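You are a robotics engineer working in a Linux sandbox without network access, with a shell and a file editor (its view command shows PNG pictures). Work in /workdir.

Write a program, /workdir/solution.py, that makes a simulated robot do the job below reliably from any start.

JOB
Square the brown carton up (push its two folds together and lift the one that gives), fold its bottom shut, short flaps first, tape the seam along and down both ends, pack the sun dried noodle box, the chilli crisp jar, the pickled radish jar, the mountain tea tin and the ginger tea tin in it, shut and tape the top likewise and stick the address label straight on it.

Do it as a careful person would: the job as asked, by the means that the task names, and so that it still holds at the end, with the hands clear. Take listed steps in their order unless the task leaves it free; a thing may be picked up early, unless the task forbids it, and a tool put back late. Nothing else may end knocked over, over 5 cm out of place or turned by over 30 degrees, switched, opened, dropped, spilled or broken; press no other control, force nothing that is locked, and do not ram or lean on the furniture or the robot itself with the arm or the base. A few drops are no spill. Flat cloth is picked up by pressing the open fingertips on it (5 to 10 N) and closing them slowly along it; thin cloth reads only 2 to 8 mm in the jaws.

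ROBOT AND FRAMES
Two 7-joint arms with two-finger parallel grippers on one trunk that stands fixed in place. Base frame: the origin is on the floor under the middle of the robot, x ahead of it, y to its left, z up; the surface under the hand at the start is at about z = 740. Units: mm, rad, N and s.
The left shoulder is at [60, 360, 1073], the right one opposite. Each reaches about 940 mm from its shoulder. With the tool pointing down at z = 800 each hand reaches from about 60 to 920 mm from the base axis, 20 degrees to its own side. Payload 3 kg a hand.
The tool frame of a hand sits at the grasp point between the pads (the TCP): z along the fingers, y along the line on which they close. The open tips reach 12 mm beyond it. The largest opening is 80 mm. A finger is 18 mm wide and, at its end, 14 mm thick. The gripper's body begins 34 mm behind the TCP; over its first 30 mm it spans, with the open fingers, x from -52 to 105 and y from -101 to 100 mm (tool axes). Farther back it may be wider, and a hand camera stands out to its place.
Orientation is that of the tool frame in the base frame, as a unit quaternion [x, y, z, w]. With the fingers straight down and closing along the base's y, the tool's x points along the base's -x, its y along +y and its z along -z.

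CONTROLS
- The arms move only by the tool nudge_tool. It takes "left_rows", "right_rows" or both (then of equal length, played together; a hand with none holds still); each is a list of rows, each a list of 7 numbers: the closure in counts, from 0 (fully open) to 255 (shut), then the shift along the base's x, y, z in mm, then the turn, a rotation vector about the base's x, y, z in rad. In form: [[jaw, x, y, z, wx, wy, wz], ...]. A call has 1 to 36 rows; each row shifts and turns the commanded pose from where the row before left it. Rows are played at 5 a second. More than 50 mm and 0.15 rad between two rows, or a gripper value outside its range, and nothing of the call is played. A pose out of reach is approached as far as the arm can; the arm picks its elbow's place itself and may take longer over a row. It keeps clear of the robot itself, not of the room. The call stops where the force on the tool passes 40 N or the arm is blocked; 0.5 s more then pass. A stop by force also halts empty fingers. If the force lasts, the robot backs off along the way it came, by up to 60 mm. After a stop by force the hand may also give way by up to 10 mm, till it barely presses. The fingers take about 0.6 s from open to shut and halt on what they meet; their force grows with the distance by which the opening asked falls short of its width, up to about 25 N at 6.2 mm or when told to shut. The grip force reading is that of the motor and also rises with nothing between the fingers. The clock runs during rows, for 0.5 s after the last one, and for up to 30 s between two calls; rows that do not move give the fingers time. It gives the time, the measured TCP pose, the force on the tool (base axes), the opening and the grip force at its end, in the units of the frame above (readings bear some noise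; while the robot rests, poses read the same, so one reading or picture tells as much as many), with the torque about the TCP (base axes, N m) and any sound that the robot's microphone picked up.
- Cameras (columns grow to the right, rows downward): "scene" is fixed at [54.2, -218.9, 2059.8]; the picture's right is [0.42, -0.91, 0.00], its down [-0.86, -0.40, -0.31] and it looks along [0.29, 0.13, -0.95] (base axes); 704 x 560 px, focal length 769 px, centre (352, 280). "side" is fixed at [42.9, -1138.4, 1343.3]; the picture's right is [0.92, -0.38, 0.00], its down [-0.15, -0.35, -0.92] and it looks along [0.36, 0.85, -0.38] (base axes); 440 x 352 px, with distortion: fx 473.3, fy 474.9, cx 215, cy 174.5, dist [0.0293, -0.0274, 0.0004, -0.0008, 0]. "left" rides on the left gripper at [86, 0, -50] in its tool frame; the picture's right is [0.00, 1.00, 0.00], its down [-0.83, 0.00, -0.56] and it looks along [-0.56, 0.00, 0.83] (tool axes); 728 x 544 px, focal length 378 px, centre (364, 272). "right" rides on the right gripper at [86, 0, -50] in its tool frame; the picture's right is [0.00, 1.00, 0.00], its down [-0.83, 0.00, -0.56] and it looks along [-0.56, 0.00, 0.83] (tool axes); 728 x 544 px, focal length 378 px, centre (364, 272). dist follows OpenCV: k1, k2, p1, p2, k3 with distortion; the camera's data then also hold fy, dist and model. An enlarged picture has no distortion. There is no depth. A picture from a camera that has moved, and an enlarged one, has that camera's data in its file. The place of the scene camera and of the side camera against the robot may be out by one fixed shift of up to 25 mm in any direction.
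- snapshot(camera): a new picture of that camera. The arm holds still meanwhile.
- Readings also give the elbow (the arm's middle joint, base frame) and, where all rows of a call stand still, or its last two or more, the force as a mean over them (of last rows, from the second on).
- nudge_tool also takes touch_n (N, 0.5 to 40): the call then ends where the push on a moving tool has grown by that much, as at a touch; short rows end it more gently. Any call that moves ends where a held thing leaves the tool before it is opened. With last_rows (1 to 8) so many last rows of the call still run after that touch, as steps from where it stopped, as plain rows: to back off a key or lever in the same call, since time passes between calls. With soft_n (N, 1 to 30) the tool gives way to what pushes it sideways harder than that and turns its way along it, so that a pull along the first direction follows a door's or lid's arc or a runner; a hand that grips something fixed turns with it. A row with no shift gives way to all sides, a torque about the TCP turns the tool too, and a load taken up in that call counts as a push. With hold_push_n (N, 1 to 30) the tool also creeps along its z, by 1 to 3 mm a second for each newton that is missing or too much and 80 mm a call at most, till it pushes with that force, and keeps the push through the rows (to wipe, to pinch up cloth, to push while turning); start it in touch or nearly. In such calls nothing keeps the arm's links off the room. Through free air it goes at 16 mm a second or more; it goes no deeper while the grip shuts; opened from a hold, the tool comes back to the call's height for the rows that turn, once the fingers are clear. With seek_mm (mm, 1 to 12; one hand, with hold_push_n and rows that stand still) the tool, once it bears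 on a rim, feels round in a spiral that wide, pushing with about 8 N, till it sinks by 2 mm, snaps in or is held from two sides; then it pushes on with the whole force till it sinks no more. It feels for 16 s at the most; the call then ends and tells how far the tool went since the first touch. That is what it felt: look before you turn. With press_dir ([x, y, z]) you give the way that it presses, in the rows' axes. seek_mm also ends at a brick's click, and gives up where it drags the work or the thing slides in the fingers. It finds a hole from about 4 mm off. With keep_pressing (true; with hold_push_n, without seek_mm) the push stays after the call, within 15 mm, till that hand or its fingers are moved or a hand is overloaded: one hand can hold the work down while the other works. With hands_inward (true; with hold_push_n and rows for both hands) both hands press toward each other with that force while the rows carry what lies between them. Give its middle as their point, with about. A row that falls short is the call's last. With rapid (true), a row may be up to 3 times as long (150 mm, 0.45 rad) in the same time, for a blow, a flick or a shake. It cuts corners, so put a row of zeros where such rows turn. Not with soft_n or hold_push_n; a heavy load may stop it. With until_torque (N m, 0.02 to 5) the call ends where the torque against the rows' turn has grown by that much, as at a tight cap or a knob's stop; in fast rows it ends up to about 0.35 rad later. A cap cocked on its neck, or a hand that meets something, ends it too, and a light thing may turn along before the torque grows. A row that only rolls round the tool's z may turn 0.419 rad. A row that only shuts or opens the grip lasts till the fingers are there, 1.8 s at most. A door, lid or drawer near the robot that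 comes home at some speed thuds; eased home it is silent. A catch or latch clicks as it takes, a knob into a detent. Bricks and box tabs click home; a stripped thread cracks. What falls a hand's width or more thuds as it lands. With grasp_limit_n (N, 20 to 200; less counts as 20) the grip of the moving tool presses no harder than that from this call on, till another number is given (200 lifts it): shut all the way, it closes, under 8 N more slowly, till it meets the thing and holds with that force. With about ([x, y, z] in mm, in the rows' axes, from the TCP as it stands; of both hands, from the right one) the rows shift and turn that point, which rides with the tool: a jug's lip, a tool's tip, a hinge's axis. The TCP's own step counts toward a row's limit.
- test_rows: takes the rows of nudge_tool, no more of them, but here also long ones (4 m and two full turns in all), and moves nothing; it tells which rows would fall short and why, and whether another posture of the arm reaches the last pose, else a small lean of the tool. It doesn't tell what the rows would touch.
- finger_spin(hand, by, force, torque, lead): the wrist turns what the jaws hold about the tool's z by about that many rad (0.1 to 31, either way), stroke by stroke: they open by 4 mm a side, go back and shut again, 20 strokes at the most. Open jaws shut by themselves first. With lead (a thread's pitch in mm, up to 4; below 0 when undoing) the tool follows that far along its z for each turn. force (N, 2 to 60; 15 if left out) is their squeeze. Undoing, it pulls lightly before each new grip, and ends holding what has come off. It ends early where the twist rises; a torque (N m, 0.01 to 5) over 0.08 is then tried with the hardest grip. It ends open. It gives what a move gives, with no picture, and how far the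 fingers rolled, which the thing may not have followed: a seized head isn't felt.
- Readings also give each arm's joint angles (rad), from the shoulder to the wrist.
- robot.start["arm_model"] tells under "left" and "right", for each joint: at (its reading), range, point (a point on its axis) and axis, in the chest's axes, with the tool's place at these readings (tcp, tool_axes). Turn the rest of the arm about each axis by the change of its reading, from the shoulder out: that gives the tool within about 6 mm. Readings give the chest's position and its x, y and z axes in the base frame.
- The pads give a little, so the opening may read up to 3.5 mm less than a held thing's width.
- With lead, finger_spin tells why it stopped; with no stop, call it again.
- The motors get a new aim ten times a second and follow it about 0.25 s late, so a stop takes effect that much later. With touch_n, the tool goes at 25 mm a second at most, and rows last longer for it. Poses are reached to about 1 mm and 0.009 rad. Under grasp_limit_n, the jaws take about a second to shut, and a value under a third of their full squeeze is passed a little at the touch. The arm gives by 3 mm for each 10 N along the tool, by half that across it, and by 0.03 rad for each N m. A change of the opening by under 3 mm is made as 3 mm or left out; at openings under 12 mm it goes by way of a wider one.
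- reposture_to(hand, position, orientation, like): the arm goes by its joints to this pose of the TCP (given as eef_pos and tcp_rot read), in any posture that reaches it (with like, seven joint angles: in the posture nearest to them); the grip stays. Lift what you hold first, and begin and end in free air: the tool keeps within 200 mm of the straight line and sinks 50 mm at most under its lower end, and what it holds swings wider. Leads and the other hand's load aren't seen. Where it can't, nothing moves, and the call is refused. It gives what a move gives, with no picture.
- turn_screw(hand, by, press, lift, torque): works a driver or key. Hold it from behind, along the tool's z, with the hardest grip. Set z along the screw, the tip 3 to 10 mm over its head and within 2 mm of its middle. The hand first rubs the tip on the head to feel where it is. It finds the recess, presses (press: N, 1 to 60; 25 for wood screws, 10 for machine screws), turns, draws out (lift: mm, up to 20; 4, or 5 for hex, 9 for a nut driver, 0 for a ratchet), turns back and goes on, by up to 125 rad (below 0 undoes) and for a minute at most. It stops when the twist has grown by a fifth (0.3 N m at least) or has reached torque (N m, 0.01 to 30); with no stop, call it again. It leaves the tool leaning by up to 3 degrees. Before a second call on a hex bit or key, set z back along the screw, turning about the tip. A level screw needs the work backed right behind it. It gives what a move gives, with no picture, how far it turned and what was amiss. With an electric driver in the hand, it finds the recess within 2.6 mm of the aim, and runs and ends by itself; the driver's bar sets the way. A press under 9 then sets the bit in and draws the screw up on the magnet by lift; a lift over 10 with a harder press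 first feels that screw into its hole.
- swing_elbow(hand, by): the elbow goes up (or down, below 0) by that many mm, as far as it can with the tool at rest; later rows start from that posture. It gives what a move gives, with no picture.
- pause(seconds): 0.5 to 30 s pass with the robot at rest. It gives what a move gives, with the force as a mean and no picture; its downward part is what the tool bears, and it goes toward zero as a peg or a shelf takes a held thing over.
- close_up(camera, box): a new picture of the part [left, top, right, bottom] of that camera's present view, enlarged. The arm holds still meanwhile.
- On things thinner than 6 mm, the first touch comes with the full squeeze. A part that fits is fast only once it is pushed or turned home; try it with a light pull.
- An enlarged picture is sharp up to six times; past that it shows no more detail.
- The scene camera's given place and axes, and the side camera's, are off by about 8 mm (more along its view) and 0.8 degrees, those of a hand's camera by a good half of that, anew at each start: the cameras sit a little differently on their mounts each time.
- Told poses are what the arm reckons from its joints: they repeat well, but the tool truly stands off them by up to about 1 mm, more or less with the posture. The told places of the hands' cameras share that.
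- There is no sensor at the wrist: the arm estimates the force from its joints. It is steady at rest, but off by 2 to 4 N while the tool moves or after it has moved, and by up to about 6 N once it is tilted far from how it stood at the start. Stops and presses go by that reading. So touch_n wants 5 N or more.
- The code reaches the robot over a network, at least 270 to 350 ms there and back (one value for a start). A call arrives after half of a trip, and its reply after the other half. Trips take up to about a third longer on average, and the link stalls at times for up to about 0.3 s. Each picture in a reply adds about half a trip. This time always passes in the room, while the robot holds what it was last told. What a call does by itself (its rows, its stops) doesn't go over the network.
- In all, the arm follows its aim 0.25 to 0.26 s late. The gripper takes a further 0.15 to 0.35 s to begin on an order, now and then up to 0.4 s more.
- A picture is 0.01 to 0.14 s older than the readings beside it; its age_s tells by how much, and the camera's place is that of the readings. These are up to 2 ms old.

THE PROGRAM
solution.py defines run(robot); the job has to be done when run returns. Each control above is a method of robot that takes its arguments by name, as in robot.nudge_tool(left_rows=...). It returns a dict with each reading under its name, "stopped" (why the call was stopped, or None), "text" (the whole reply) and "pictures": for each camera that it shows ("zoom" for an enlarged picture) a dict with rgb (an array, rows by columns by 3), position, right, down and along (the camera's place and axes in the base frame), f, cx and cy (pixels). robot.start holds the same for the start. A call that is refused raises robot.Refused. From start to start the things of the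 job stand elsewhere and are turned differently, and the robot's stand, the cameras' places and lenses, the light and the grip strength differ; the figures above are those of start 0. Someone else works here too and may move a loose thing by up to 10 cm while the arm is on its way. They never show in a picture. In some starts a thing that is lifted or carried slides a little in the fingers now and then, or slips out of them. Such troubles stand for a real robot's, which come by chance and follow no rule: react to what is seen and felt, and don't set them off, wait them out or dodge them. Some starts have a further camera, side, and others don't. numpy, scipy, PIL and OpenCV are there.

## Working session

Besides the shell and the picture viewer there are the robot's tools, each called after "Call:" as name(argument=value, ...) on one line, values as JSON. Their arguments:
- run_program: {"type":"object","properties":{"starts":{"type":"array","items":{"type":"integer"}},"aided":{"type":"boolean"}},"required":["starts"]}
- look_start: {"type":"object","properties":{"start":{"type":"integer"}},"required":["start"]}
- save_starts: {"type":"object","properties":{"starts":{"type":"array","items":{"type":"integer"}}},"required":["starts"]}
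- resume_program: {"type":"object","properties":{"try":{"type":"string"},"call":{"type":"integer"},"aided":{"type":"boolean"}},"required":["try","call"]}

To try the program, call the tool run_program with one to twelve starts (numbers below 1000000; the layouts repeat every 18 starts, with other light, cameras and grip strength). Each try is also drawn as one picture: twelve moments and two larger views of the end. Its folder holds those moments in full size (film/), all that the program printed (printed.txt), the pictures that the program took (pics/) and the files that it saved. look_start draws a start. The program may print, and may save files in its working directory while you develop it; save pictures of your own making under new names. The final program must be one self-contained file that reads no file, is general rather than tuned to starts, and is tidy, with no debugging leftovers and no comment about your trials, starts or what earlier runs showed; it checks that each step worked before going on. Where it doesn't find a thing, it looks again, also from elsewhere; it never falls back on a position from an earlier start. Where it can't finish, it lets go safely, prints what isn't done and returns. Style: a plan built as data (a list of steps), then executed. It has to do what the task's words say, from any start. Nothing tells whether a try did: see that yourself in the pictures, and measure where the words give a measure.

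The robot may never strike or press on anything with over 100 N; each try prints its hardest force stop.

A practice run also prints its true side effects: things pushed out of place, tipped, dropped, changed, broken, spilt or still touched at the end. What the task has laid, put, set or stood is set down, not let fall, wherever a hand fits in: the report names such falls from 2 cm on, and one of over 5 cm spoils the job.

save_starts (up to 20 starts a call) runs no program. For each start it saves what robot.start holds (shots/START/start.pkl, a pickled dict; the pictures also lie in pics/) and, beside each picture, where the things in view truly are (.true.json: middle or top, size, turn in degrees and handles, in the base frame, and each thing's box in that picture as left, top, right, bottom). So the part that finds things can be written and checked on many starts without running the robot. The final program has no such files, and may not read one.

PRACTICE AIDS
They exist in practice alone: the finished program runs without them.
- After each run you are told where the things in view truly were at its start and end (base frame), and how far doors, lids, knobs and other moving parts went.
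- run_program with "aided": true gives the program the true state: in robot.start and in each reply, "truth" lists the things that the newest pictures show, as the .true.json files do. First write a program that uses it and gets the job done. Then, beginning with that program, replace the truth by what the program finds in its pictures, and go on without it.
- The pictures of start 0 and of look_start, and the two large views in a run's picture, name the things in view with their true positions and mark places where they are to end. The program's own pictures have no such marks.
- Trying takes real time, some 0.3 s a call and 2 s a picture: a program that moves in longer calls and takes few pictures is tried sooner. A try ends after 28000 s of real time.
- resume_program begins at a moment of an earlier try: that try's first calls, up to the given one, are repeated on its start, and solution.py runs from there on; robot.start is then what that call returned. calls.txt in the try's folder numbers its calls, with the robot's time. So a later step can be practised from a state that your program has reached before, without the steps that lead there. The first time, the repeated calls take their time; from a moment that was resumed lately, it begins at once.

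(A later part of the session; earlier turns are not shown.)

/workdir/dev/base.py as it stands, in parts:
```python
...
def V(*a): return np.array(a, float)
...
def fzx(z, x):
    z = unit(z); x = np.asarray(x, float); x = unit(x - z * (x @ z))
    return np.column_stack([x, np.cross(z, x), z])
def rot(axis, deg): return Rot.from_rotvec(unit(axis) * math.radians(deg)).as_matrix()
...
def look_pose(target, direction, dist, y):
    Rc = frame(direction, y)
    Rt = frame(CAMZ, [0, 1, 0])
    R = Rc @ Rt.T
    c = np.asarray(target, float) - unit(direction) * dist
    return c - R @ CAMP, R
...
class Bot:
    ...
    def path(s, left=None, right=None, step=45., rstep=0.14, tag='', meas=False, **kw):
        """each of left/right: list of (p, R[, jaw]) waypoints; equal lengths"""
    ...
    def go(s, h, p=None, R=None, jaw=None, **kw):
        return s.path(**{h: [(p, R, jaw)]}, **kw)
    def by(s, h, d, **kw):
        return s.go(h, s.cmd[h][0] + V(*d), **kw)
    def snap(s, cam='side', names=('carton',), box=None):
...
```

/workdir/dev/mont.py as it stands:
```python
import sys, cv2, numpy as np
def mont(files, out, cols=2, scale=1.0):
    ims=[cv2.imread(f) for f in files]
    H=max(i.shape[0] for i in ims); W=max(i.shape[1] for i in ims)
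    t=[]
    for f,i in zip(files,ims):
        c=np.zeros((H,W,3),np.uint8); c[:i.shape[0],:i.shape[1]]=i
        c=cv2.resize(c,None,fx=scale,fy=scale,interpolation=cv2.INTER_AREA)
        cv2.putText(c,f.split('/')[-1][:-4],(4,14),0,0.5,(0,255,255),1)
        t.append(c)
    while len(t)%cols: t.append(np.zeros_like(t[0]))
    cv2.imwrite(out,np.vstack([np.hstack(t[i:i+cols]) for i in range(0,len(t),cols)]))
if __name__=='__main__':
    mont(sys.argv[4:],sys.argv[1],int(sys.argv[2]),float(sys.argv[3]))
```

View /workdir/pics/m.png

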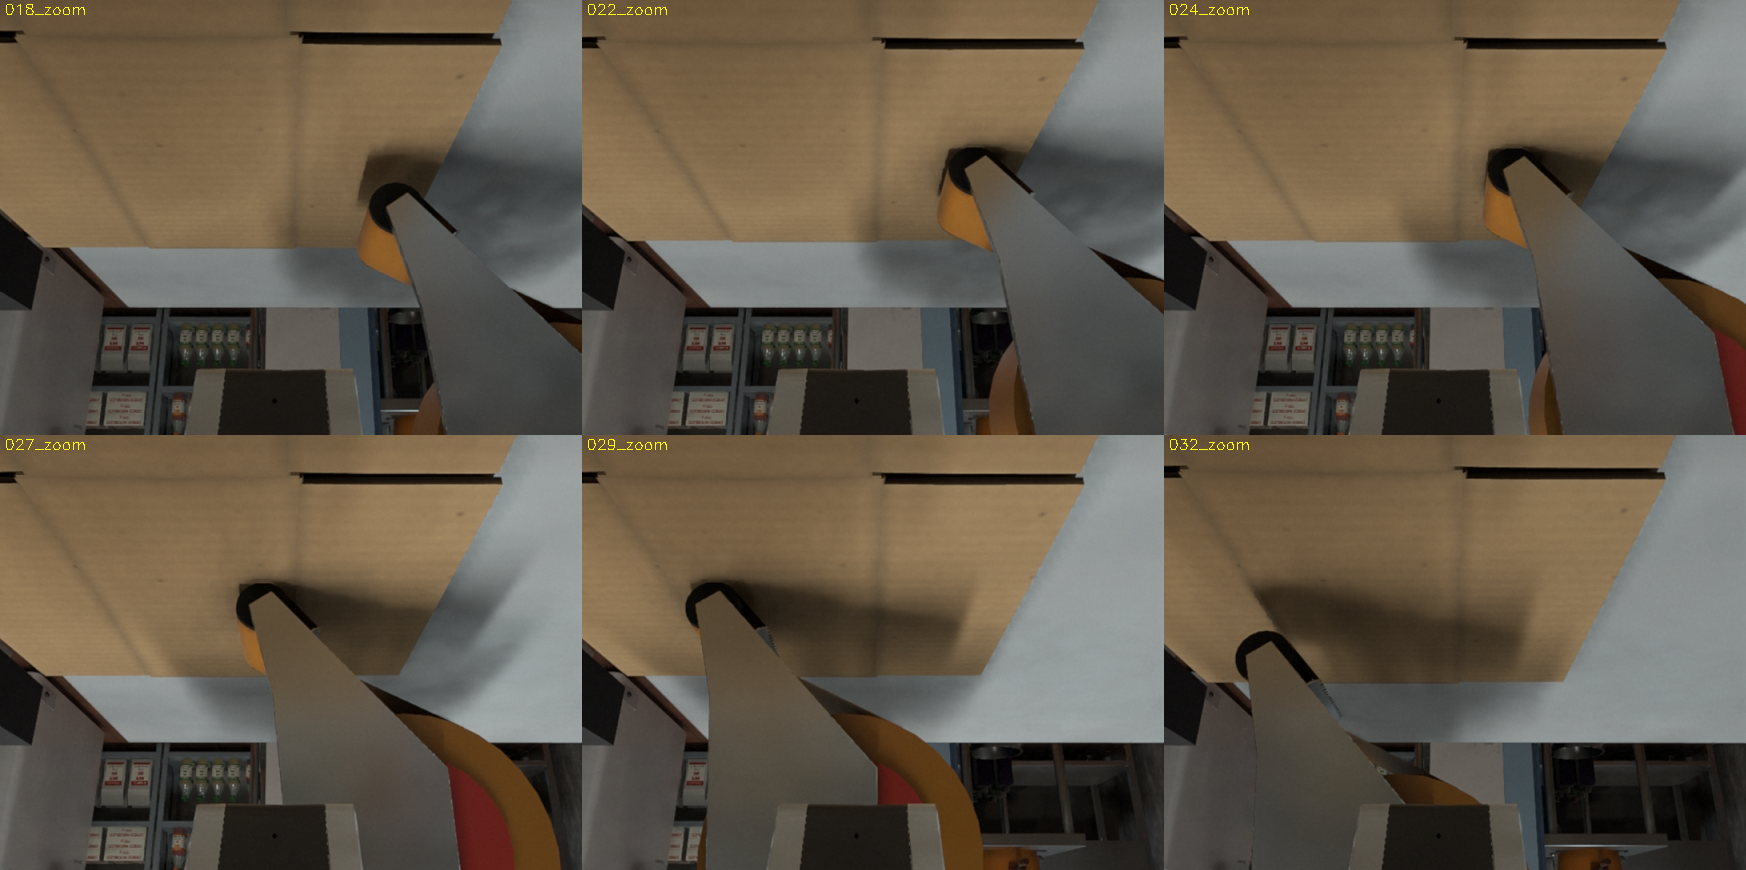

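```bash
cd /workdir; cat dev/base.py > solution.py; cat >> solution.py <<'E'

DROOP = rot(Y, 19)      # gun axes (hand-like) in the tool frame
ROLLER = DROOP @ V(-186, -34.4, 0)
def gun_pose(roller, lean):
    R = rot(Y, -lean) @ fzx(Y, Z) @ DROOP.T
    return V(*roller) - R @ ROLLER, R
def run(robot):
    b = Bot(robot)
    b.go('left', [400, 60, 900])
    p, R = look_pose([420, -120, 760], [0, -1, -0.8], 300, [1, 0, 0])
    b.go('left', p, R)
    box = [164, 122, 564, 422]
    for lean, dz, y in ((35, 6, -130), (-30, 5, -130), (10, 8, -130)):
        b.go('right', *gun_pose([470, y, 785], lean)); print(b.last['right_joint angles'])
        b.go('right', *gun_pose([470, y, 765 - dz], lean), step=3)
        b.snap('left', ('gun', 'tape'), box=box)
        b.go('right', *gun_pose([410, y, 765 - dz], lean), step=5); print(b.last['right_ft_torque'])
        b.go('right', *gun_pose([400, y, 785], lean), step=5)
        b.snap('left', ('gun', 'tape', 'inside'), box=box)
E
```

```text
(no output)
```

Call:
resume_program(try="runs/011_start11", call=10, aided=true)

```text
start 11: the program ran to its end; ended at 56 s after 20 calls; force stops 0; side effects: gp gun is still touched; picture: runs/013_start11/film.png
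truly, at the start (base frame, mm): brown carton middle [378.0, -52.0, 742.0], turned -90.0 degrees; sun dried noodle box middle [630.0, -45.0, 760.0], turned -90.0 degrees; brown carton inside top [336.0, -52.0, 813.0], turned -90.0 degrees; chilli crisp jar middle [311.0, 208.0, 772.0], turned -33.0 degrees; pickled radish jar middle [332.0, 110.0, 772.0], turned 99.0 degrees; mountain tea tin middle [460.0, 184.0, 774.0], turned -88.0 degrees; ginger tea tin middle [518.0, 116.0, 774.0], turned -79.0 degrees; address label middle [625.0, 143.0, 815.0], turned -86.0 degrees; carton leaflet middle [774.0, -150.0, 873.0], turned -90.0 degrees; brown carton back top flap middle [462.0, -192.0, 751.0], turned to 0.0 degrees (shut 90.0, open 0.0); red tape gun middle [500.0, -369.0, 769.0], turned 7.0 degrees; brown carton right top flap middle [458.0, -222.0, 744.0], turned to -0.0 degrees (shut 90.0, open 0.0); brown carton front top flap middle [461.0, -52.0, 742.0], turned to 0.0 degrees (shut 90.0, open 0.0); brown carton left top flap middle [457.0, -22.0, 748.0], turned to 0.0 degrees (shut 90.0, open 0.0); brown carton back wall middle [378.0, -192.0, 751.0], turned to 178.0 degrees (shut 90.0, open 0.0); brown carton right wall middle [378.0, -222.0, 744.0], turned to 2.0 degrees (shut 90.0, open 0.0)
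truly, at the end (base frame, mm): brown carton middle [364.0, -52.0, 742.0], turned -90.0 degrees; sun dried noodle box middle [630.0, -45.0, 760.0], turned -90.0 degrees; brown carton inside top [322.0, -52.0, 813.0], turned -90.0 degrees; chilli crisp jar middle [311.0, 208.0, 772.0], turned -33.0 degrees; pickled radish jar middle [332.0, 110.0, 772.0], turned 99.0 degrees; mountain tea tin middle [460.0, 184.0, 774.0], turned -88.0 degrees; ginger tea tin middle [518.0, 116.0, 774.0], turned -79.0 degrees; address label middle [625.0, 143.0, 815.0], turned -86.0 degrees; red tape gun middle [425.0, -129.0, 935.0], turned -2.0 degrees; brown carton left top flap middle [444.0, -22.0, 748.0], turned to 0.0 degrees (shut 90.0, open 0.0); brown carton left wall middle [364.0, -22.0, 748.0], turned to 2.0 degrees (shut 90.0, open 0.0); brown carton front top flap middle [447.0, -52.0, 742.0], turned to 0.1 degrees (shut 90.0, open 0.0); brown carton left bottom flap middle [284.0, -22.0, 748.0], turned to 0.0 degrees (shut 90.0, open 0.0); brown carton back wall middle [363.0, -192.0, 751.0], turned to 178.0 degrees (shut 90.0, open 0.0); brown carton back top flap middle [447.0, -192.0, 750.0], turned to 0.5 degrees (shut 90.0, open 0.0); brown carton front bottom flap middle [280.0, -52.0, 742.0], turned to 0.0 degrees (shut 90.0, open 0.0)
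truly, parts that move: brown carton back top flap turns from 90 (shut) to 0 (open) degrees: 0 at the start, 0 to 0.7 on the way, 0.5 at the end; brown carton right top flap turns from 90 (shut) to 0 (open) degrees: -0 at the start, -0.1 to -0 on the way, -0 at the end; brown carton front top flap turns from 90 (shut) to 0 (open) degrees: 0 at the start, 0 to 0.1 on the way, 0.1 at the end; brown carton left top flap turns from 90 (shut) to 0 (open) degrees: 0 at the start, 0 to 0 on the way, 0 at the end; brown carton back wall turns from 90 (shut) to 0 (open) degrees: 178 at the start, 178 to 178 on the way, 178 at the end; brown carton right wall turns from 90 (shut) to 0 (open) degrees: 2 at the start, 2 to 2 on the way, 2 at the end; brown carton left wall turns from 90 (shut) to 0 (open) degrees: 2 at the start, 2 to 2 on the way, 2 at the end; brown carton left bottom flap turns from 90 (shut) to 0 (open) degrees: 0 at the start, 0 to 0 on the way, 0 at the end
 t 20.7 | l [400.1  59.4 900.7] F[ 1.  -0.3 -1.6] w0.0 
 t 22.0 | l [421.   17.4 925.4] F[ 0.6 -0.4 -0.3] w0.0 
 t 23.9 | r [ 390.9 -130.   957. ] F[ 0.5  1.9 -2.3] w22.0 
[0.22, -0.176, 0.016, 2.869, 1.843, 1.147, -0.176]
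 t 26.6 | r [ 391.7 -129.7  935.2] F[0.3 1.6 9.4] w22.0 
    off right [0.2 0.3 4.1] 0.032
   SNAP red tape gun [434.0, -128.0, 907.0] y0.0 t90
 t 30.4 | r [ 332.5 -129.6  934.1] F[0.8 2.8 6.8] w22.4 
    off right [1.  0.4 3. ] 0.03
[0.03, -0.74, -0.11]
 t 32.5 | r [ 320.7 -129.8  956.5] F[ 0.6  1.8 -4. ] w22.0 
   SNAP C inside [336.0, -52.0, 813.0] y-90.0 tNone; red tape gun [363.0, -129.0, 927.0] y0.0 t90
 t 35.7 | r [ 592.3 -130.2  928.3] F[-0.5  3.2 -3.2] w22.0 
[2.409, -0.714, -2.224, 2.07, 0.922, 0.99, 1.353]
 t 38.3 | r [ 593.4 -130.1  905.4] F[4.6 2.4 4.5] w22.0 
   SNAP red tape gun [585.0, -129.0, 859.0] y180.0 t90
 t 42.1 | r [ 532.6 -129.8  905. ] F[3.  3.2 4.9] w22.0 
[0.3, 0.4, -0.11]
 t 44.2 | r [ 521.9 -129.7  928.8] F[ 1.9  2.6 -1.8] w22.0 
   SNAP C inside [322.0, -52.0, 813.0] y-90.0 tNone; red tape gun [515.0, -128.0, 883.0] y-180.0 t90
 t 46.8 | r [ 470.7 -130.8  974.6] F[ 0.8  1.1 -2.5] w22.0 
[1.721, -0.243, -1.529, 2.583, 1.457, 0.958, 0.44]
 t 49.6 | r [ 471.2 -130.2  951.5] F[-0.1  1.3 17.3] w22.0 
    off right [-0.4 -0.2  5.4] 0.012
   SNAP red tape gun [495.0, -129.0, 911.0] y0.0 t90
 t 53.4 | r [ 413.4 -129.4  951.9] F[ 4.6  1.3 16.8] w22.0 
    off right [1.8 0.6 5.8] 0.017
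[0.24, -0.25, 0.1]
 t 55.5 | r [ 400.8 -130.1  975.3] F[-0.2  3.  -4.5] w22.0 
   SNAP C inside [322.0, -52.0, 813.0] y-90.0 tNone; red tape gun [425.0, -129.0, 935.0] y-2.0 t90
```

```bash
cd /workdir; python3 dev/mont.py pics/m.png 3 0.7 $(ls runs/013_start11/pics/*.png | tail -n 6)
```

```text
(no output)
```

View /workdir/pics/m.png

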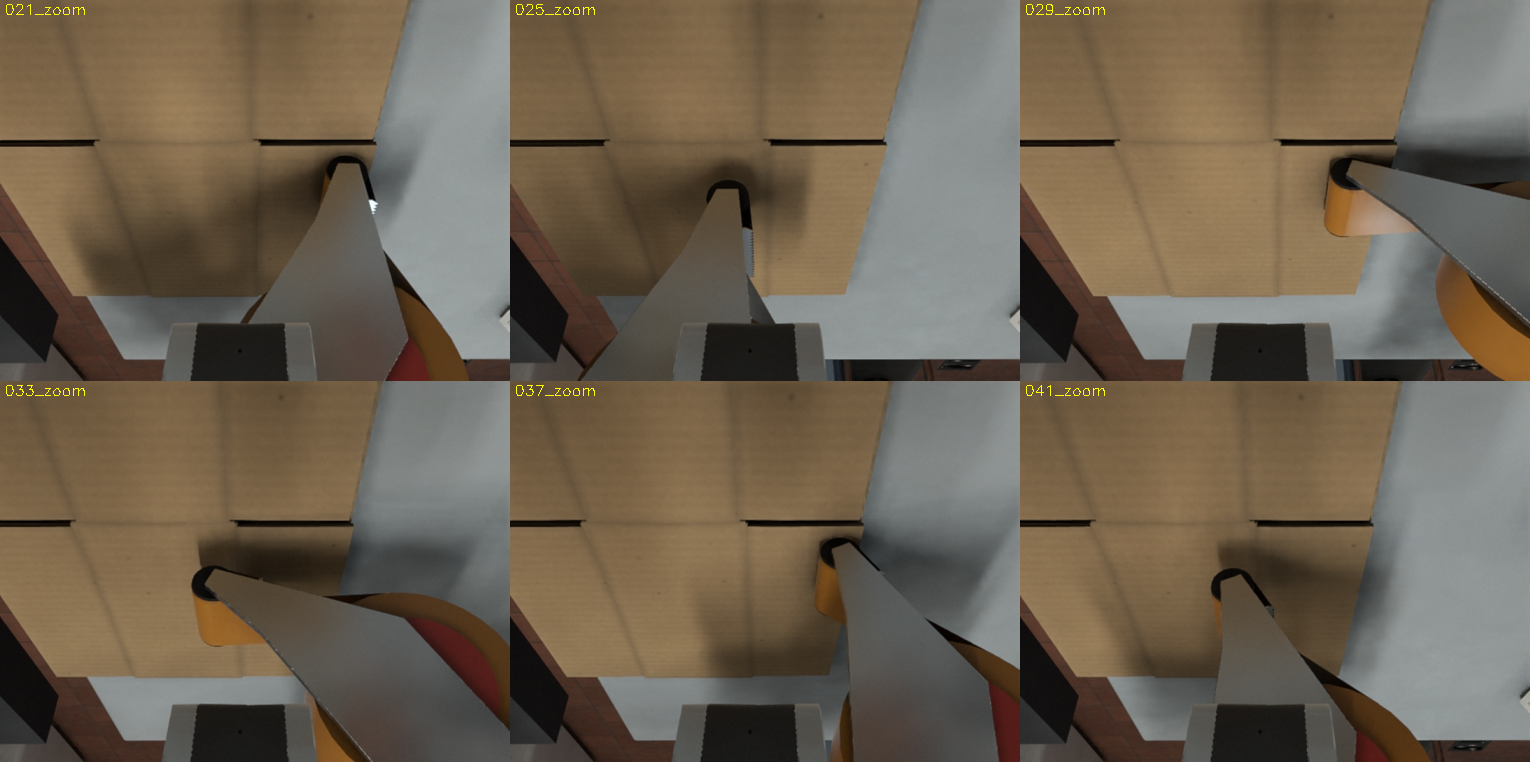

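```bash
cd /workdir; cat >> dev/base.py <<'E'

def cs(a): return math.cos(math.radians(a)), math.sin(math.radians(a))
def at(point, R, local): return np.asarray(point, float) - R @ np.asarray(local, float), R
E
cat dev/base.py > solution.py; cat >> solution.py <<'E'

def run(robot):
    b = Bot(robot)
    b.go('right', [400, -330, 1000], fzx(-Z, Y), 255)
    for (x, y, yaw), (x2, y2) in (((332, 110, 0), (372, 225)), ((460, 184, 2), (440, 225)), ((518, 116, 11), (505, 225))):
        R = rot(Z, yaw) @ fzx(-Z, -X)
        b.path(left=[([x, y, 900], R, 0), ([x, y, 792], R)]); b.go('left', jaw=255)
        b.path(left=[([x, y, 880], R), ([x2, y2, 880], fzx(-Z, -X)), ([x2, y2, 793], None)]); b.go('left', jaw=0); b.by('left', [0, 0, 100])
    RL = fzx(-Z, Y); RR = fzx(-Z, Y)
    yl, yr, x = 48, -292, 378
    b.path(left=[([x, yl+14, 900], RL, 255), ([x, yl+14, 770], RL, 255)], right=[([x, yr-14, 900], RR, 255), ([x, yr-14, 770], RR, 255)])
    b.path(left=[([x, yl+14, 754], RL), ([x, yl+8, 754], RL)], right=[([x, yr-14, 754], RR), ([x, yr-8, 754], RR)], step=5)
    def stage1(a, pre):
        c, s = cs(a); tilt = np.interp(a, [15, 55], [0, 12])
        L = at([x, yl - pre, 742], rot(X, -tilt) @ RL, [-8, 0, 12])
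        R = at([x, yl - 200 - 140 * c + pre, 737 + 140 * s], RR, [8, 0, 12])
        return L, R
    def run1(lst, **kw):
        w = [stage1(*e) for e in lst]
        b.path(left=[e[0] for e in w], right=[e[1] for e in w], **kw)
    run1([(2, 9.5)], step=1.5)
    run1([(a, np.interp(a, [2, 6, 14, 25], [9.5, 9.5, 4, 1.5])) for a in np.arange(3, 26, 1.)])
    b.snap('side', ('left wall', 'inside'), box=[60, 170, 320, 340])
    run1([(a, 1.) for a in np.arange(28, 62, 3.)])
    b.snap('side', ('left wall', 'inside'), box=[60, 170, 320, 340])
    run1([(a, np.interp(a, [20, 58], [-3, 1])) for a in np.arange(58, 14, -3.)])
    b.snap('side', ('left wall', 'inside'), box=[60, 170, 320, 340])
    b.path(left=[([x, yl+20, 760], None), ([x, yl+20, 900], RL), ([x, yl+20, 900], fzx(-Z, -X)), ([x, yl-40, 900], fzx(-Z, -Y))])
    def stage2(a, pre=1):
        c, s = cs(a); tilt = np.interp(a, [15, 60, 120], [25, 55, 72])
        hinge = V(x, yl, 744); u = V(0, -c, s); n = V(0, s, c)
        L = at(hinge + 65 * u + (4 - pre) * n, rot(X, -tilt) @ fzx(-Z, -Y), [8 * np.interp(tilt - a, [-5, 5], [1, -1]), 0, 12])
        C = hinge - 200 * Y + 140 * u
        R = at(C - Y * (4 * s - pre) - 14 * Z, RR, [8, 0, 12])
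        return L, R
    def run2(lst, **kw):
        w = [stage2(*e) for e in lst]
        b.path(left=[e[0] for e in w], right=[e[1] for e in w], **kw)
    L, R = stage2(20)
    b.path(left=[(L[0] + 40 * Z, L[1])], right=[(R[0] - 5 * Y, R[1])])
    run2([(20,)], step=6)
    b.snap('side', ('left wall', 'inside'), box=[60, 170, 320, 340])
    for a0, a1 in ((20, 50), (50, 90), (90, 118), (118, 78)):
        run2([(a,) for a in np.linspace(a0, a1, 12)[1:]], tag=str(a1))
        b.snap('side', ('left wall', 'inside'), box=[60, 130, 320, 340])
E
```

```text
(no output)
```

Call:
run_program(starts=[11], aided=true)

```text
start 11: the program ran to its end; ended at 81 s after 37 calls; force stops 0; side effects: none; picture: runs/014_start11/film.png
truly, at the start (base frame, mm): brown carton middle [378.0, -52.0, 742.0], turned -90.0 degrees; sun dried noodle box middle [630.0, -45.0, 760.0], turned -90.0 degrees; brown carton inside top [336.0, -52.0, 813.0], turned -90.0 degrees; chilli crisp jar middle [311.0, 208.0, 772.0], turned -33.0 degrees; pickled radish jar middle [332.0, 110.0, 772.0], turned 99.0 degrees; mountain tea tin middle [460.0, 184.0, 774.0], turned -88.0 degrees; ginger tea tin middle [518.0, 116.0, 774.0], turned -79.0 degrees; address label middle [625.0, 143.0, 815.0], turned -86.0 degrees; carton leaflet middle [774.0, -150.0, 873.0], turned -90.0 degrees; brown carton back top flap middle [462.0, -192.0, 751.0], turned to 0.0 degrees (shut 90.0, open 0.0); red tape gun middle [500.0, -369.0, 769.0], turned 7.0 degrees; brown carton right top flap middle [458.0, -222.0, 744.0], turned to -0.0 degrees (shut 90.0, open 0.0); brown carton front top flap middle [461.0, -52.0, 742.0], turned to 0.0 degrees (shut 90.0, open 0.0); brown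 carton left top flap middle [457.0, -22.0, 748.0], turned to 0.0 degrees (shut 90.0, open 0.0); brown carton back wall middle [378.0, -192.0, 751.0], turned to 178.0 degrees (shut 90.0, open 0.0); brown carton right wall middle [378.0, -222.0, 744.0], turned to 2.0 degrees (shut 90.0, open 0.0)
truly, at the end (base frame, mm): sun dried noodle box middle [630.0, -45.0, 760.0], turned -90.0 degrees; brown carton inside top [334.0, -44.0, 813.0], turned -90.0 degrees; chilli crisp jar middle [311.0, 208.0, 772.0], turned -33.0 degrees; pickled radish jar middle [371.0, 235.0, 772.0], turned 98.0 degrees; mountain tea tin middle [442.0, 225.0, 774.0], turned -90.0 degrees; ginger tea tin middle [505.0, 225.0, 774.0], turned -90.0 degrees; address label middle [625.0, 143.0, 815.0], turned -86.0 degrees; brown carton left wall middle [376.0, -8.0, 771.0], turned to 21.8 degrees (shut 90.0, open 0.0); brown carton back wall middle [377.0, -174.0, 798.0], turned to 158.2 degrees (shut 90.0, open 0.0); brown carton left top flap middle [456.0, -8.0, 771.0], turned to 0.0 degrees (shut 90.0, open 0.0); brown carton left bottom flap middle [297.0, -8.0, 771.0], turned to 0.0 degrees (shut 90.0, open 0.0); brown carton right wall middle [377.0, -210.0, 768.0], turned to 21.8 degrees (shut 90.0, open 0.0); brown carton back top flap middle [461.0, -174.0, 798.0], turned to 0.0 degrees (shut 90.0, open 0.0); brown carton back bottom flap middle [293.0, -174.0, 798.0], turned to 0.0 degrees (shut 90.0, open 0.0); brown carton right top flap middle [457.0, -209.0, 768.0], turned to -0.0 degrees (shut 90.0, open 0.0); brown carton right bottom flap middle [297.0, -210.0, 768.0], turned to -0.0 degrees (shut 90.0, open 0.0)
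truly, parts that move: brown carton back top flap turns from 90 (shut) to 0 (open) degrees: 0 at the start, 0 to 0 on the way, 0 at the end; brown carton right top flap turns from 90 (shut) to 0 (open) degrees: -0 at the start, -0 to -0 on the way, -0 at the end; brown carton front top flap turns from 90 (shut) to 0 (open) degrees: 0 at the start, 0 to 0 on the way, 0 at the end; brown carton left top flap turns from 90 (shut) to 0 (open) degrees: 0 at the start, 0 to 0 on the way, 0 at the end; brown carton back wall turns from 90 (shut) to 0 (open) degrees: 178 at the start, 116.1 to 178 on the way, 158.2 at the end; brown carton right wall turns from 90 (shut) to 0 (open) degrees: 2 at the start, 2 to 63.9 on the way, 21.8 at the end; brown carton right bottom flap turns from 90 (shut) to 0 (open) degrees: -0 at the start, -0 to -0 on the way, -0 at the end; brown carton back bottom flap turns from 90 (shut) to 0 (open) degrees: 0 at the start, 0 to 0 on the way, 0 at the end
 | l [459.3 183.8 791.5] F[ 0.  -1.5 -0.2] w47.1 
 t 19.9 | l [438.6 224.5 794. ] F[ 1.3  0.2 -1.6] w47.1 
 t 21.3 | l [439.2 225.3 793. ] F[ 1.3 -1.  -1.1] w80.2 
 t 22.8 | l [439.6 224.6 893.8] F[ 2.6 -0.9 -0.2] w80.2 
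 t 24.8 | l [517.6 115.2 791.8] F[ 2.5  0.6 -0.3] w80.2 
 t 26.8 | l [517.4 115.9 791.6] F[ 1.2 -0.8 -0.8] w47.1 
 t 29.0 | l [504.1 225.1 793.8] F[ 0.4  1.1 -1.5] w47.1 
 t 30.5 | l [504.5 224.9 792.5] F[ 2.  -1.3  0. ] w80.2 
 t 31.9 | l [504.4 225.6 892.9] F[ 0.8 -0.7 -2.1] w80.2 
 t 35.8 | l [377.1  60.5 771. ] F[ 0.4  0.2 -0.5] w0.0 | r [ 378.1 -306.6  770.6] F[-0.2 -1.2  0.4] w0.0 
 t 37.8 | l [377.8  56.6 754.3] F[2.1 3.1 0.4] w0.0 | r [ 378.3 -300.6  754.3] F[-1.1 -4.1 -0.4] w0.0 
 t 40.1 | l [377.8  56.6 754.2] F[ 0.9 33.1  7.3] w0.0 | r [ 377.8 -300.   754.2] F[ -0.4 -32.6   2.3] w0.0 
    off left [-0.2 10.1  0.2] 0.023
    off right [-0.2 -9.6  0.3] 0.013
 t 45.6 | l [377.8  57.5 753.3] F[ 1.3  7.8 -1.8] w0.0 | r [ 378.4 -287.7  809. ] F[ 0.4 -8.1  2.7] w0.0 
   SNAP C inside [335.0, -52.0, 813.0] y-90.0 tNone; C left wall 26.3
 t 49.4 | l [377.6  59.5 753.8] F[-0.6  5.8 -0.4] w0.0 | r [ 378.5 -227.6  872.9] F[ 0.  -6.   3.5] w0.0 
   SNAP C inside [335.0, -54.0, 813.0] y-90.0 tNone; C left wall 63.9
 t 53.8 | l [377.3  58.8 754.4] F[ 1.1  0.7 -0.8] w0.0 | r [ 378.8 -297.6  788. ] F[0.5 1.5 0.9] w0.0 
   SNAP C inside [334.0, -52.0, 813.0] y-90.0 tNone; C left wall 24.0
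 t 61.6 | l [378.    7.2 900.8] F[ 0.7  0.3 -2.1] w0.0 
 t 63.2 | l [377.5 -13.9 824.5] F[0.9 0.  0.4] w0.0 | r [ 378.6 -297.1  790.6] F[ 0.4 -0.1 -1.1] w0.0 
 t 65.5 | l [377.6 -14.2 784.7] F[-0.6  0.   1.8] w0.0 | r [ 378.2 -292.6  790.4] F[-0.4 -2.9 -0.8] w0.0 
   SNAP C inside [335.0, -51.0, 813.0] y-90.0 tNone; C left wall 19.5
50 t 69.1 | l [377.7  18.8 802.3] F[ 0.2  0.3 -1.9] w0.0 | r [ 378.6 -251.9  849.9] F[-0.1 -1.  -0.3] w0.0 
   SNAP C inside [334.0, -44.0, 813.0] y-90.0 tNone; C left wall 21.8
90 t 72.7 | l [377.2  64.3 808. ] F[-0.1 -1.5 -1.4] w0.0 | r [ 378.8 -163.   882.6] F[-0.2  1.1 -1. ] w0.0 
   SNAP C inside [334.0, -44.0, 813.0] y-90.0 tNone; C left wall 21.8
118 t 76.2 | l [378.3  93.  800.8] F[-0.5 -8.1 19.1] w0.0 | r [378.3 -97.8 866.8] F[1.5 0.7 1.3] w0.0 
    off left [ 0.3 -2.1  4.6] 0.072
   SNAP C inside [334.0, -44.0, 813.0] y-90.0 tNone; C left wall 21.8
78 t 79.8 | l [377.6  50.7 807.7] F[-0.2 -0.1 -0.5] w0.0 | r [ 378.7 -192.5  879.7] F[-1.4 -1.1  0.4] w0.0 
   SNAP C inside [334.0, -44.0, 813.0] y-90.0 tNone; C left wall 21.8
```

```bash
cd /workdir; ls; ls runs; cat dev/base.py; echo ------; sed -n '/^def run/,$p' runs/014_start11/solution.py; cat runs/014_start11/calls.txt
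```

```text
dev
pics
runs
shots
solution.py
start0
002_start0
003_start0
004_start11
005_start11
006_start11
007_start11
008_start11
009_start11
010_start11
011_start11
012_start11
013_start11
014_start11
import numpy as np, math, time
from scipy.spatial.transform import Rotation as Rot
np.set_printoptions(precision=1, suppress=True, linewidth=200)

def V(*a): return np.array(a, float)
def unit(v): 
    v = np.asarray(v, float); return v / np.linalg.norm(v)
def frame(z, y):
    z = unit(z); y = np.asarray(y, float); y = unit(y - z * (y @ z))
    return np.column_stack([np.cross(y, z), y, z])
def fzx(z, x):
    z = unit(z); x = np.asarray(x, float); x = unit(x - z * (x @ z))
    return np.column_stack([x, np.cross(z, x), z])
def rot(axis, deg): return Rot.from_rotvec(unit(axis) * math.radians(deg)).as_matrix()
X, Y, Z = np.eye(3)
HANDS = ('left', 'right')
CAMP = V(86, 0, -50); CAMZ = V(-0.5624, 0, 0.8269)
def look_pose(target, direction, dist, y):
    Rc = frame(direction, y)
    Rt = frame(CAMZ, [0, 1, 0])
    R = Rc @ Rt.T
    c = np.asarray(target, float) - unit(direction) * dist
    return c - R @ CAMP, R
def proj(pic, P):
    d = np.asarray(P, float) - pic['position']
    z = d @ np.asarray(pic['along'])
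    return np.stack([pic['cx'] + pic['f'] * (d @ np.asarray(pic['right'])) / z, pic['cy'] + pic['f'] * (d @ np.asarray(pic['down'])) / z], -1)

class Bot:
    def __init__(s, robot):
        s.r = robot; s.last = robot.start
        if 'left_eef_pos' not in s.last: s.last = robot.pause(seconds=0.5)
        s.jaw = {h: (0 if s.last[h + '_grip_width'] > 78 else 255) for h in HANDS}
        s.cmd = {h: s.pose(h) for h in HANDS}
        s.n = 0
    def pose(s, h):
        return np.array(s.last[h + '_eef_pos'], float), Rot.from_quat(s.last[h + '_tcp_rot']).as_matrix()
    def show(s, tag=''):
        r = s.last
        print(tag, 't', r['t'], '|', ' | '.join('%s %s F%s w%s' % (h[0], np.array(r[h + '_eef_pos']), np.array(r[h + '_force']), r[h + '_grip_width']) for h in s.moved), r['stopped'] or '')
        known = ('t:', 'left_', 'right_', 'chest', 'left joints', 'right joints')
        for l in r['text'].split('\n'):
            if l and not l.startswith(known) and l != r['stopped']: print('    >>', l)
    def path(s, left=None, right=None, step=45., rstep=0.14, tag='', meas=False, **kw):
        """each of left/right: list of (p, R[, jaw]) waypoints; equal lengths"""
        way = {h: w for h, w in (('left', left), ('right', right)) if w is not None}
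        rows = {h: [] for h in way}
        cur = {h: (s.pose(h) if meas else s.cmd[h]) for h in way}
        for i in range(len(next(iter(way.values())))):
            n = 1; dl = {}
            for h in way:
                w = way[h][i]
                p = cur[h][0] if w[0] is None else np.asarray(w[0], float); R = cur[h][1] if w[1] is None else w[1]
                if len(w) > 2 and w[2] is not None: s.jaw[h] = w[2]
                d = p - cur[h][0]; o = Rot.from_matrix(R @ cur[h][1].T).as_rotvec()
                n = max(n, math.ceil(max(np.linalg.norm(d) / step, np.linalg.norm(o) / rstep)))
                dl[h] = (d, o); cur[h] = (p, R)
            for h in way:
                rows[h] += [[int(s.jaw[h])] + [float(x) for x in np.r_[dl[h][0], dl[h][1]] / n]] * n
        N = len(next(iter(rows.values()))); s.moved = list(way)
        for i in range(0, N, 36):
            s.last = s.r.nudge_tool(**{h + '_rows': rows[h][i:i + 36] for h in way}, **kw)
            if s.last['stopped']: break
        for h in way:
            s.cmd[h] = s.pose(h) if (s.last['stopped'] or 'out of reach' in s.last['text'] or 'hold_push_n' in kw or 'soft_n' in kw) else cur[h]
        s.show(tag)
        for h in way:
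            e = s.pose(h)[0] - cur[h][0]; a = Rot.from_matrix(s.pose(h)[1] @ cur[h][1].T).magnitude()
            if np.linalg.norm(e) > 3 or a > 0.03: print('    off', h, e, round(a, 3))
        return s.last
    def go(s, h, p=None, R=None, jaw=None, **kw):
        return s.path(**{h: [(p, R, jaw)]}, **kw)
    def by(s, h, d, **kw):
        return s.go(h, s.cmd[h][0] + V(*d), **kw)
    def snap(s, cam='side', names=('carton',), box=None):
        r = s.r.close_up(camera=cam, box=box) if box else s.r.snapshot(camera=cam)
        s.T = {t['name']: t for t in r.get('truth', [])}
        out = []
        for n, t in sorted(s.T.items()):
            if any(k in n for k in names) and 'leaflet' not in n:
                n = n.replace('brown carton', 'C').replace(' flap', '')
                out.append('%s %s' % (n, t['now']) if 'now' in t else '%s %s y%s t%s' % (n, t.get('centre', t.get('top')), t.get('yaw'), t.get('tilt')))
        print('   SNAP', '; '.join(out))
        return next(iter(r['pictures'].values()))

def cs(a): return math.cos(math.radians(a)), math.sin(math.radians(a))
def at(point, R, local): return np.asarray(point, float) - R @ np.asarray(local, float), R
------
def run(robot):
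    b = Bot(robot)
    b.go('right', [400, -330, 1000], fzx(-Z, Y), 255)
    for (x, y, yaw), (x2, y2) in (((332, 110, 0), (372, 225)), ((460, 184, 2), (440, 225)), ((518, 116, 11), (505, 225))):
        R = rot(Z, yaw) @ fzx(-Z, -X)
        b.path(left=[([x, y, 900], R, 0), ([x, y, 792], R)]); b.go('left', jaw=255)
        b.path(left=[([x, y, 880], R), ([x2, y2, 880], fzx(-Z, -X)), ([x2, y2, 793], None)]); b.go('left', jaw=0); b.by('left', [0, 0, 100])
    RL = fzx(-Z, Y); RR = fzx(-Z, Y)
    yl, yr, x = 48, -292, 378
    b.path(left=[([x, yl+14, 900], RL, 255), ([x, yl+14, 770], RL, 255)], right=[([x, yr-14, 900], RR, 255), ([x, yr-14, 770], RR, 255)])
    b.path(left=[([x, yl+14, 754], RL), ([x, yl+8, 754], RL)], right=[([x, yr-14, 754], RR), ([x, yr-8, 754], RR)], step=5)
    def stage1(a, pre):
        c, s = cs(a); tilt = np.interp(a, [15, 55], [0, 12])
        L = at([x, yl - pre, 742], rot(X, -tilt) @ RL, [-8, 0, 12])
        R = at([x, yl - 200 - 140 * c + pre, 737 + 140 * s], RR, [8, 0, 12])
        return L, R
    def run1(lst, **kw):
        w = [stage1(*e) for e in lst]
        b.path(left=[e[0] for e in w], right=[e[1] for e in w], **kw)
    run1([(2, 9.5)], step=1.5)
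    run1([(a, np.interp(a, [2, 6, 14, 25], [9.5, 9.5, 4, 1.5])) for a in np.arange(3, 26, 1.)])
    b.snap('side', ('left wall', 'inside'), box=[60, 170, 320, 340])
    run1([(a, 1.) for a in np.arange(28, 62, 3.)])
    b.snap('side', ('left wall', 'inside'), box=[60, 170, 320, 340])
    run1([(a, np.interp(a, [20, 58], [-3, 1])) for a in np.arange(58, 14, -3.)])
    b.snap('side', ('left wall', 'inside'), box=[60, 170, 320, 340])
    b.path(left=[([x, yl+20, 760], None), ([x, yl+20, 900], RL), ([x, yl+20, 900], fzx(-Z, -X)), ([x, yl-40, 900], fzx(-Z, -Y))])
    def stage2(a, pre=1):
        c, s = cs(a); tilt = np.interp(a, [15, 60, 120], [25, 55, 72])
        hinge = V(x, yl, 744); u = V(0, -c, s); n = V(0, s, c)
        L = at(hinge + 65 * u + (4 - pre) * n, rot(X, -tilt) @ fzx(-Z, -Y), [8 * np.interp(tilt - a, [-5, 5], [1, -1]), 0, 12])
        C = hinge - 200 * Y + 140 * u
        R = at(C - Y * (4 * s - pre) - 14 * Z, RR, [8, 0, 12])
        return L, R
    def run2(lst, **kw):
        w = [stage2(*e) for e in lst]
        b.path(left=[e[0] for e in w], right=[e[1] for e in w], **kw)
    L, R = stage2(20)
    b.path(left=[(L[0] + 40 * Z, L[1])], right=[(R[0] - 5 * Y, R[1])])
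    run2([(20,)], step=6)
    b.snap('side', ('left wall', 'inside'), box=[60, 170, 320, 340])
    for a0, a1 in ((20, 50), (50, 90), (90, 118), (118, 78)):
        run2([(a,) for a in np.linspace(a0, a1, 12)[1:]], tag=str(a1))
        b.snap('side', ('left wall', 'inside'), box=[60, 130, 320, 340])
1 3.1 s nudge_tool
2 6.3 s nudge_tool
3 8.3 s nudge_tool
4 10.6 s nudge_tool
5 12.0 s nudge_tool
6 13.4 s nudge_tool
7 15.5 s nudge_tool
8 17.9 s nudge_tool
9 19.9 s nudge_tool
10 21.3 s nudge_tool
11 22.8 s nudge_tool
12 24.8 s nudge_tool
13 26.8 s nudge_tool
14 29.0 s nudge_tool
15 30.5 s nudge_tool
16 31.9 s nudge_tool
17 35.8 s nudge_tool
18 37.8 s nudge_tool
19 40.1 s nudge_tool
20 45.6 s nudge_tool
21 45.9 s close_up
22 49.4 s nudge_tool
23 49.7 s close_up
24 53.8 s nudge_tool
25 54.2 s close_up
26 61.6 s nudge_tool
27 63.2 s nudge_tool
28 65.5 s nudge_tool
29 65.9 s close_up
30 69.1 s nudge_tool
31 69.5 s close_up
32 72.7 s nudge_tool
33 73.0 s close_up
34 76.2 s nudge_tool
35 76.6 s close_up
36 79.8 s nudge_tool
37 80.2 s close_up
```

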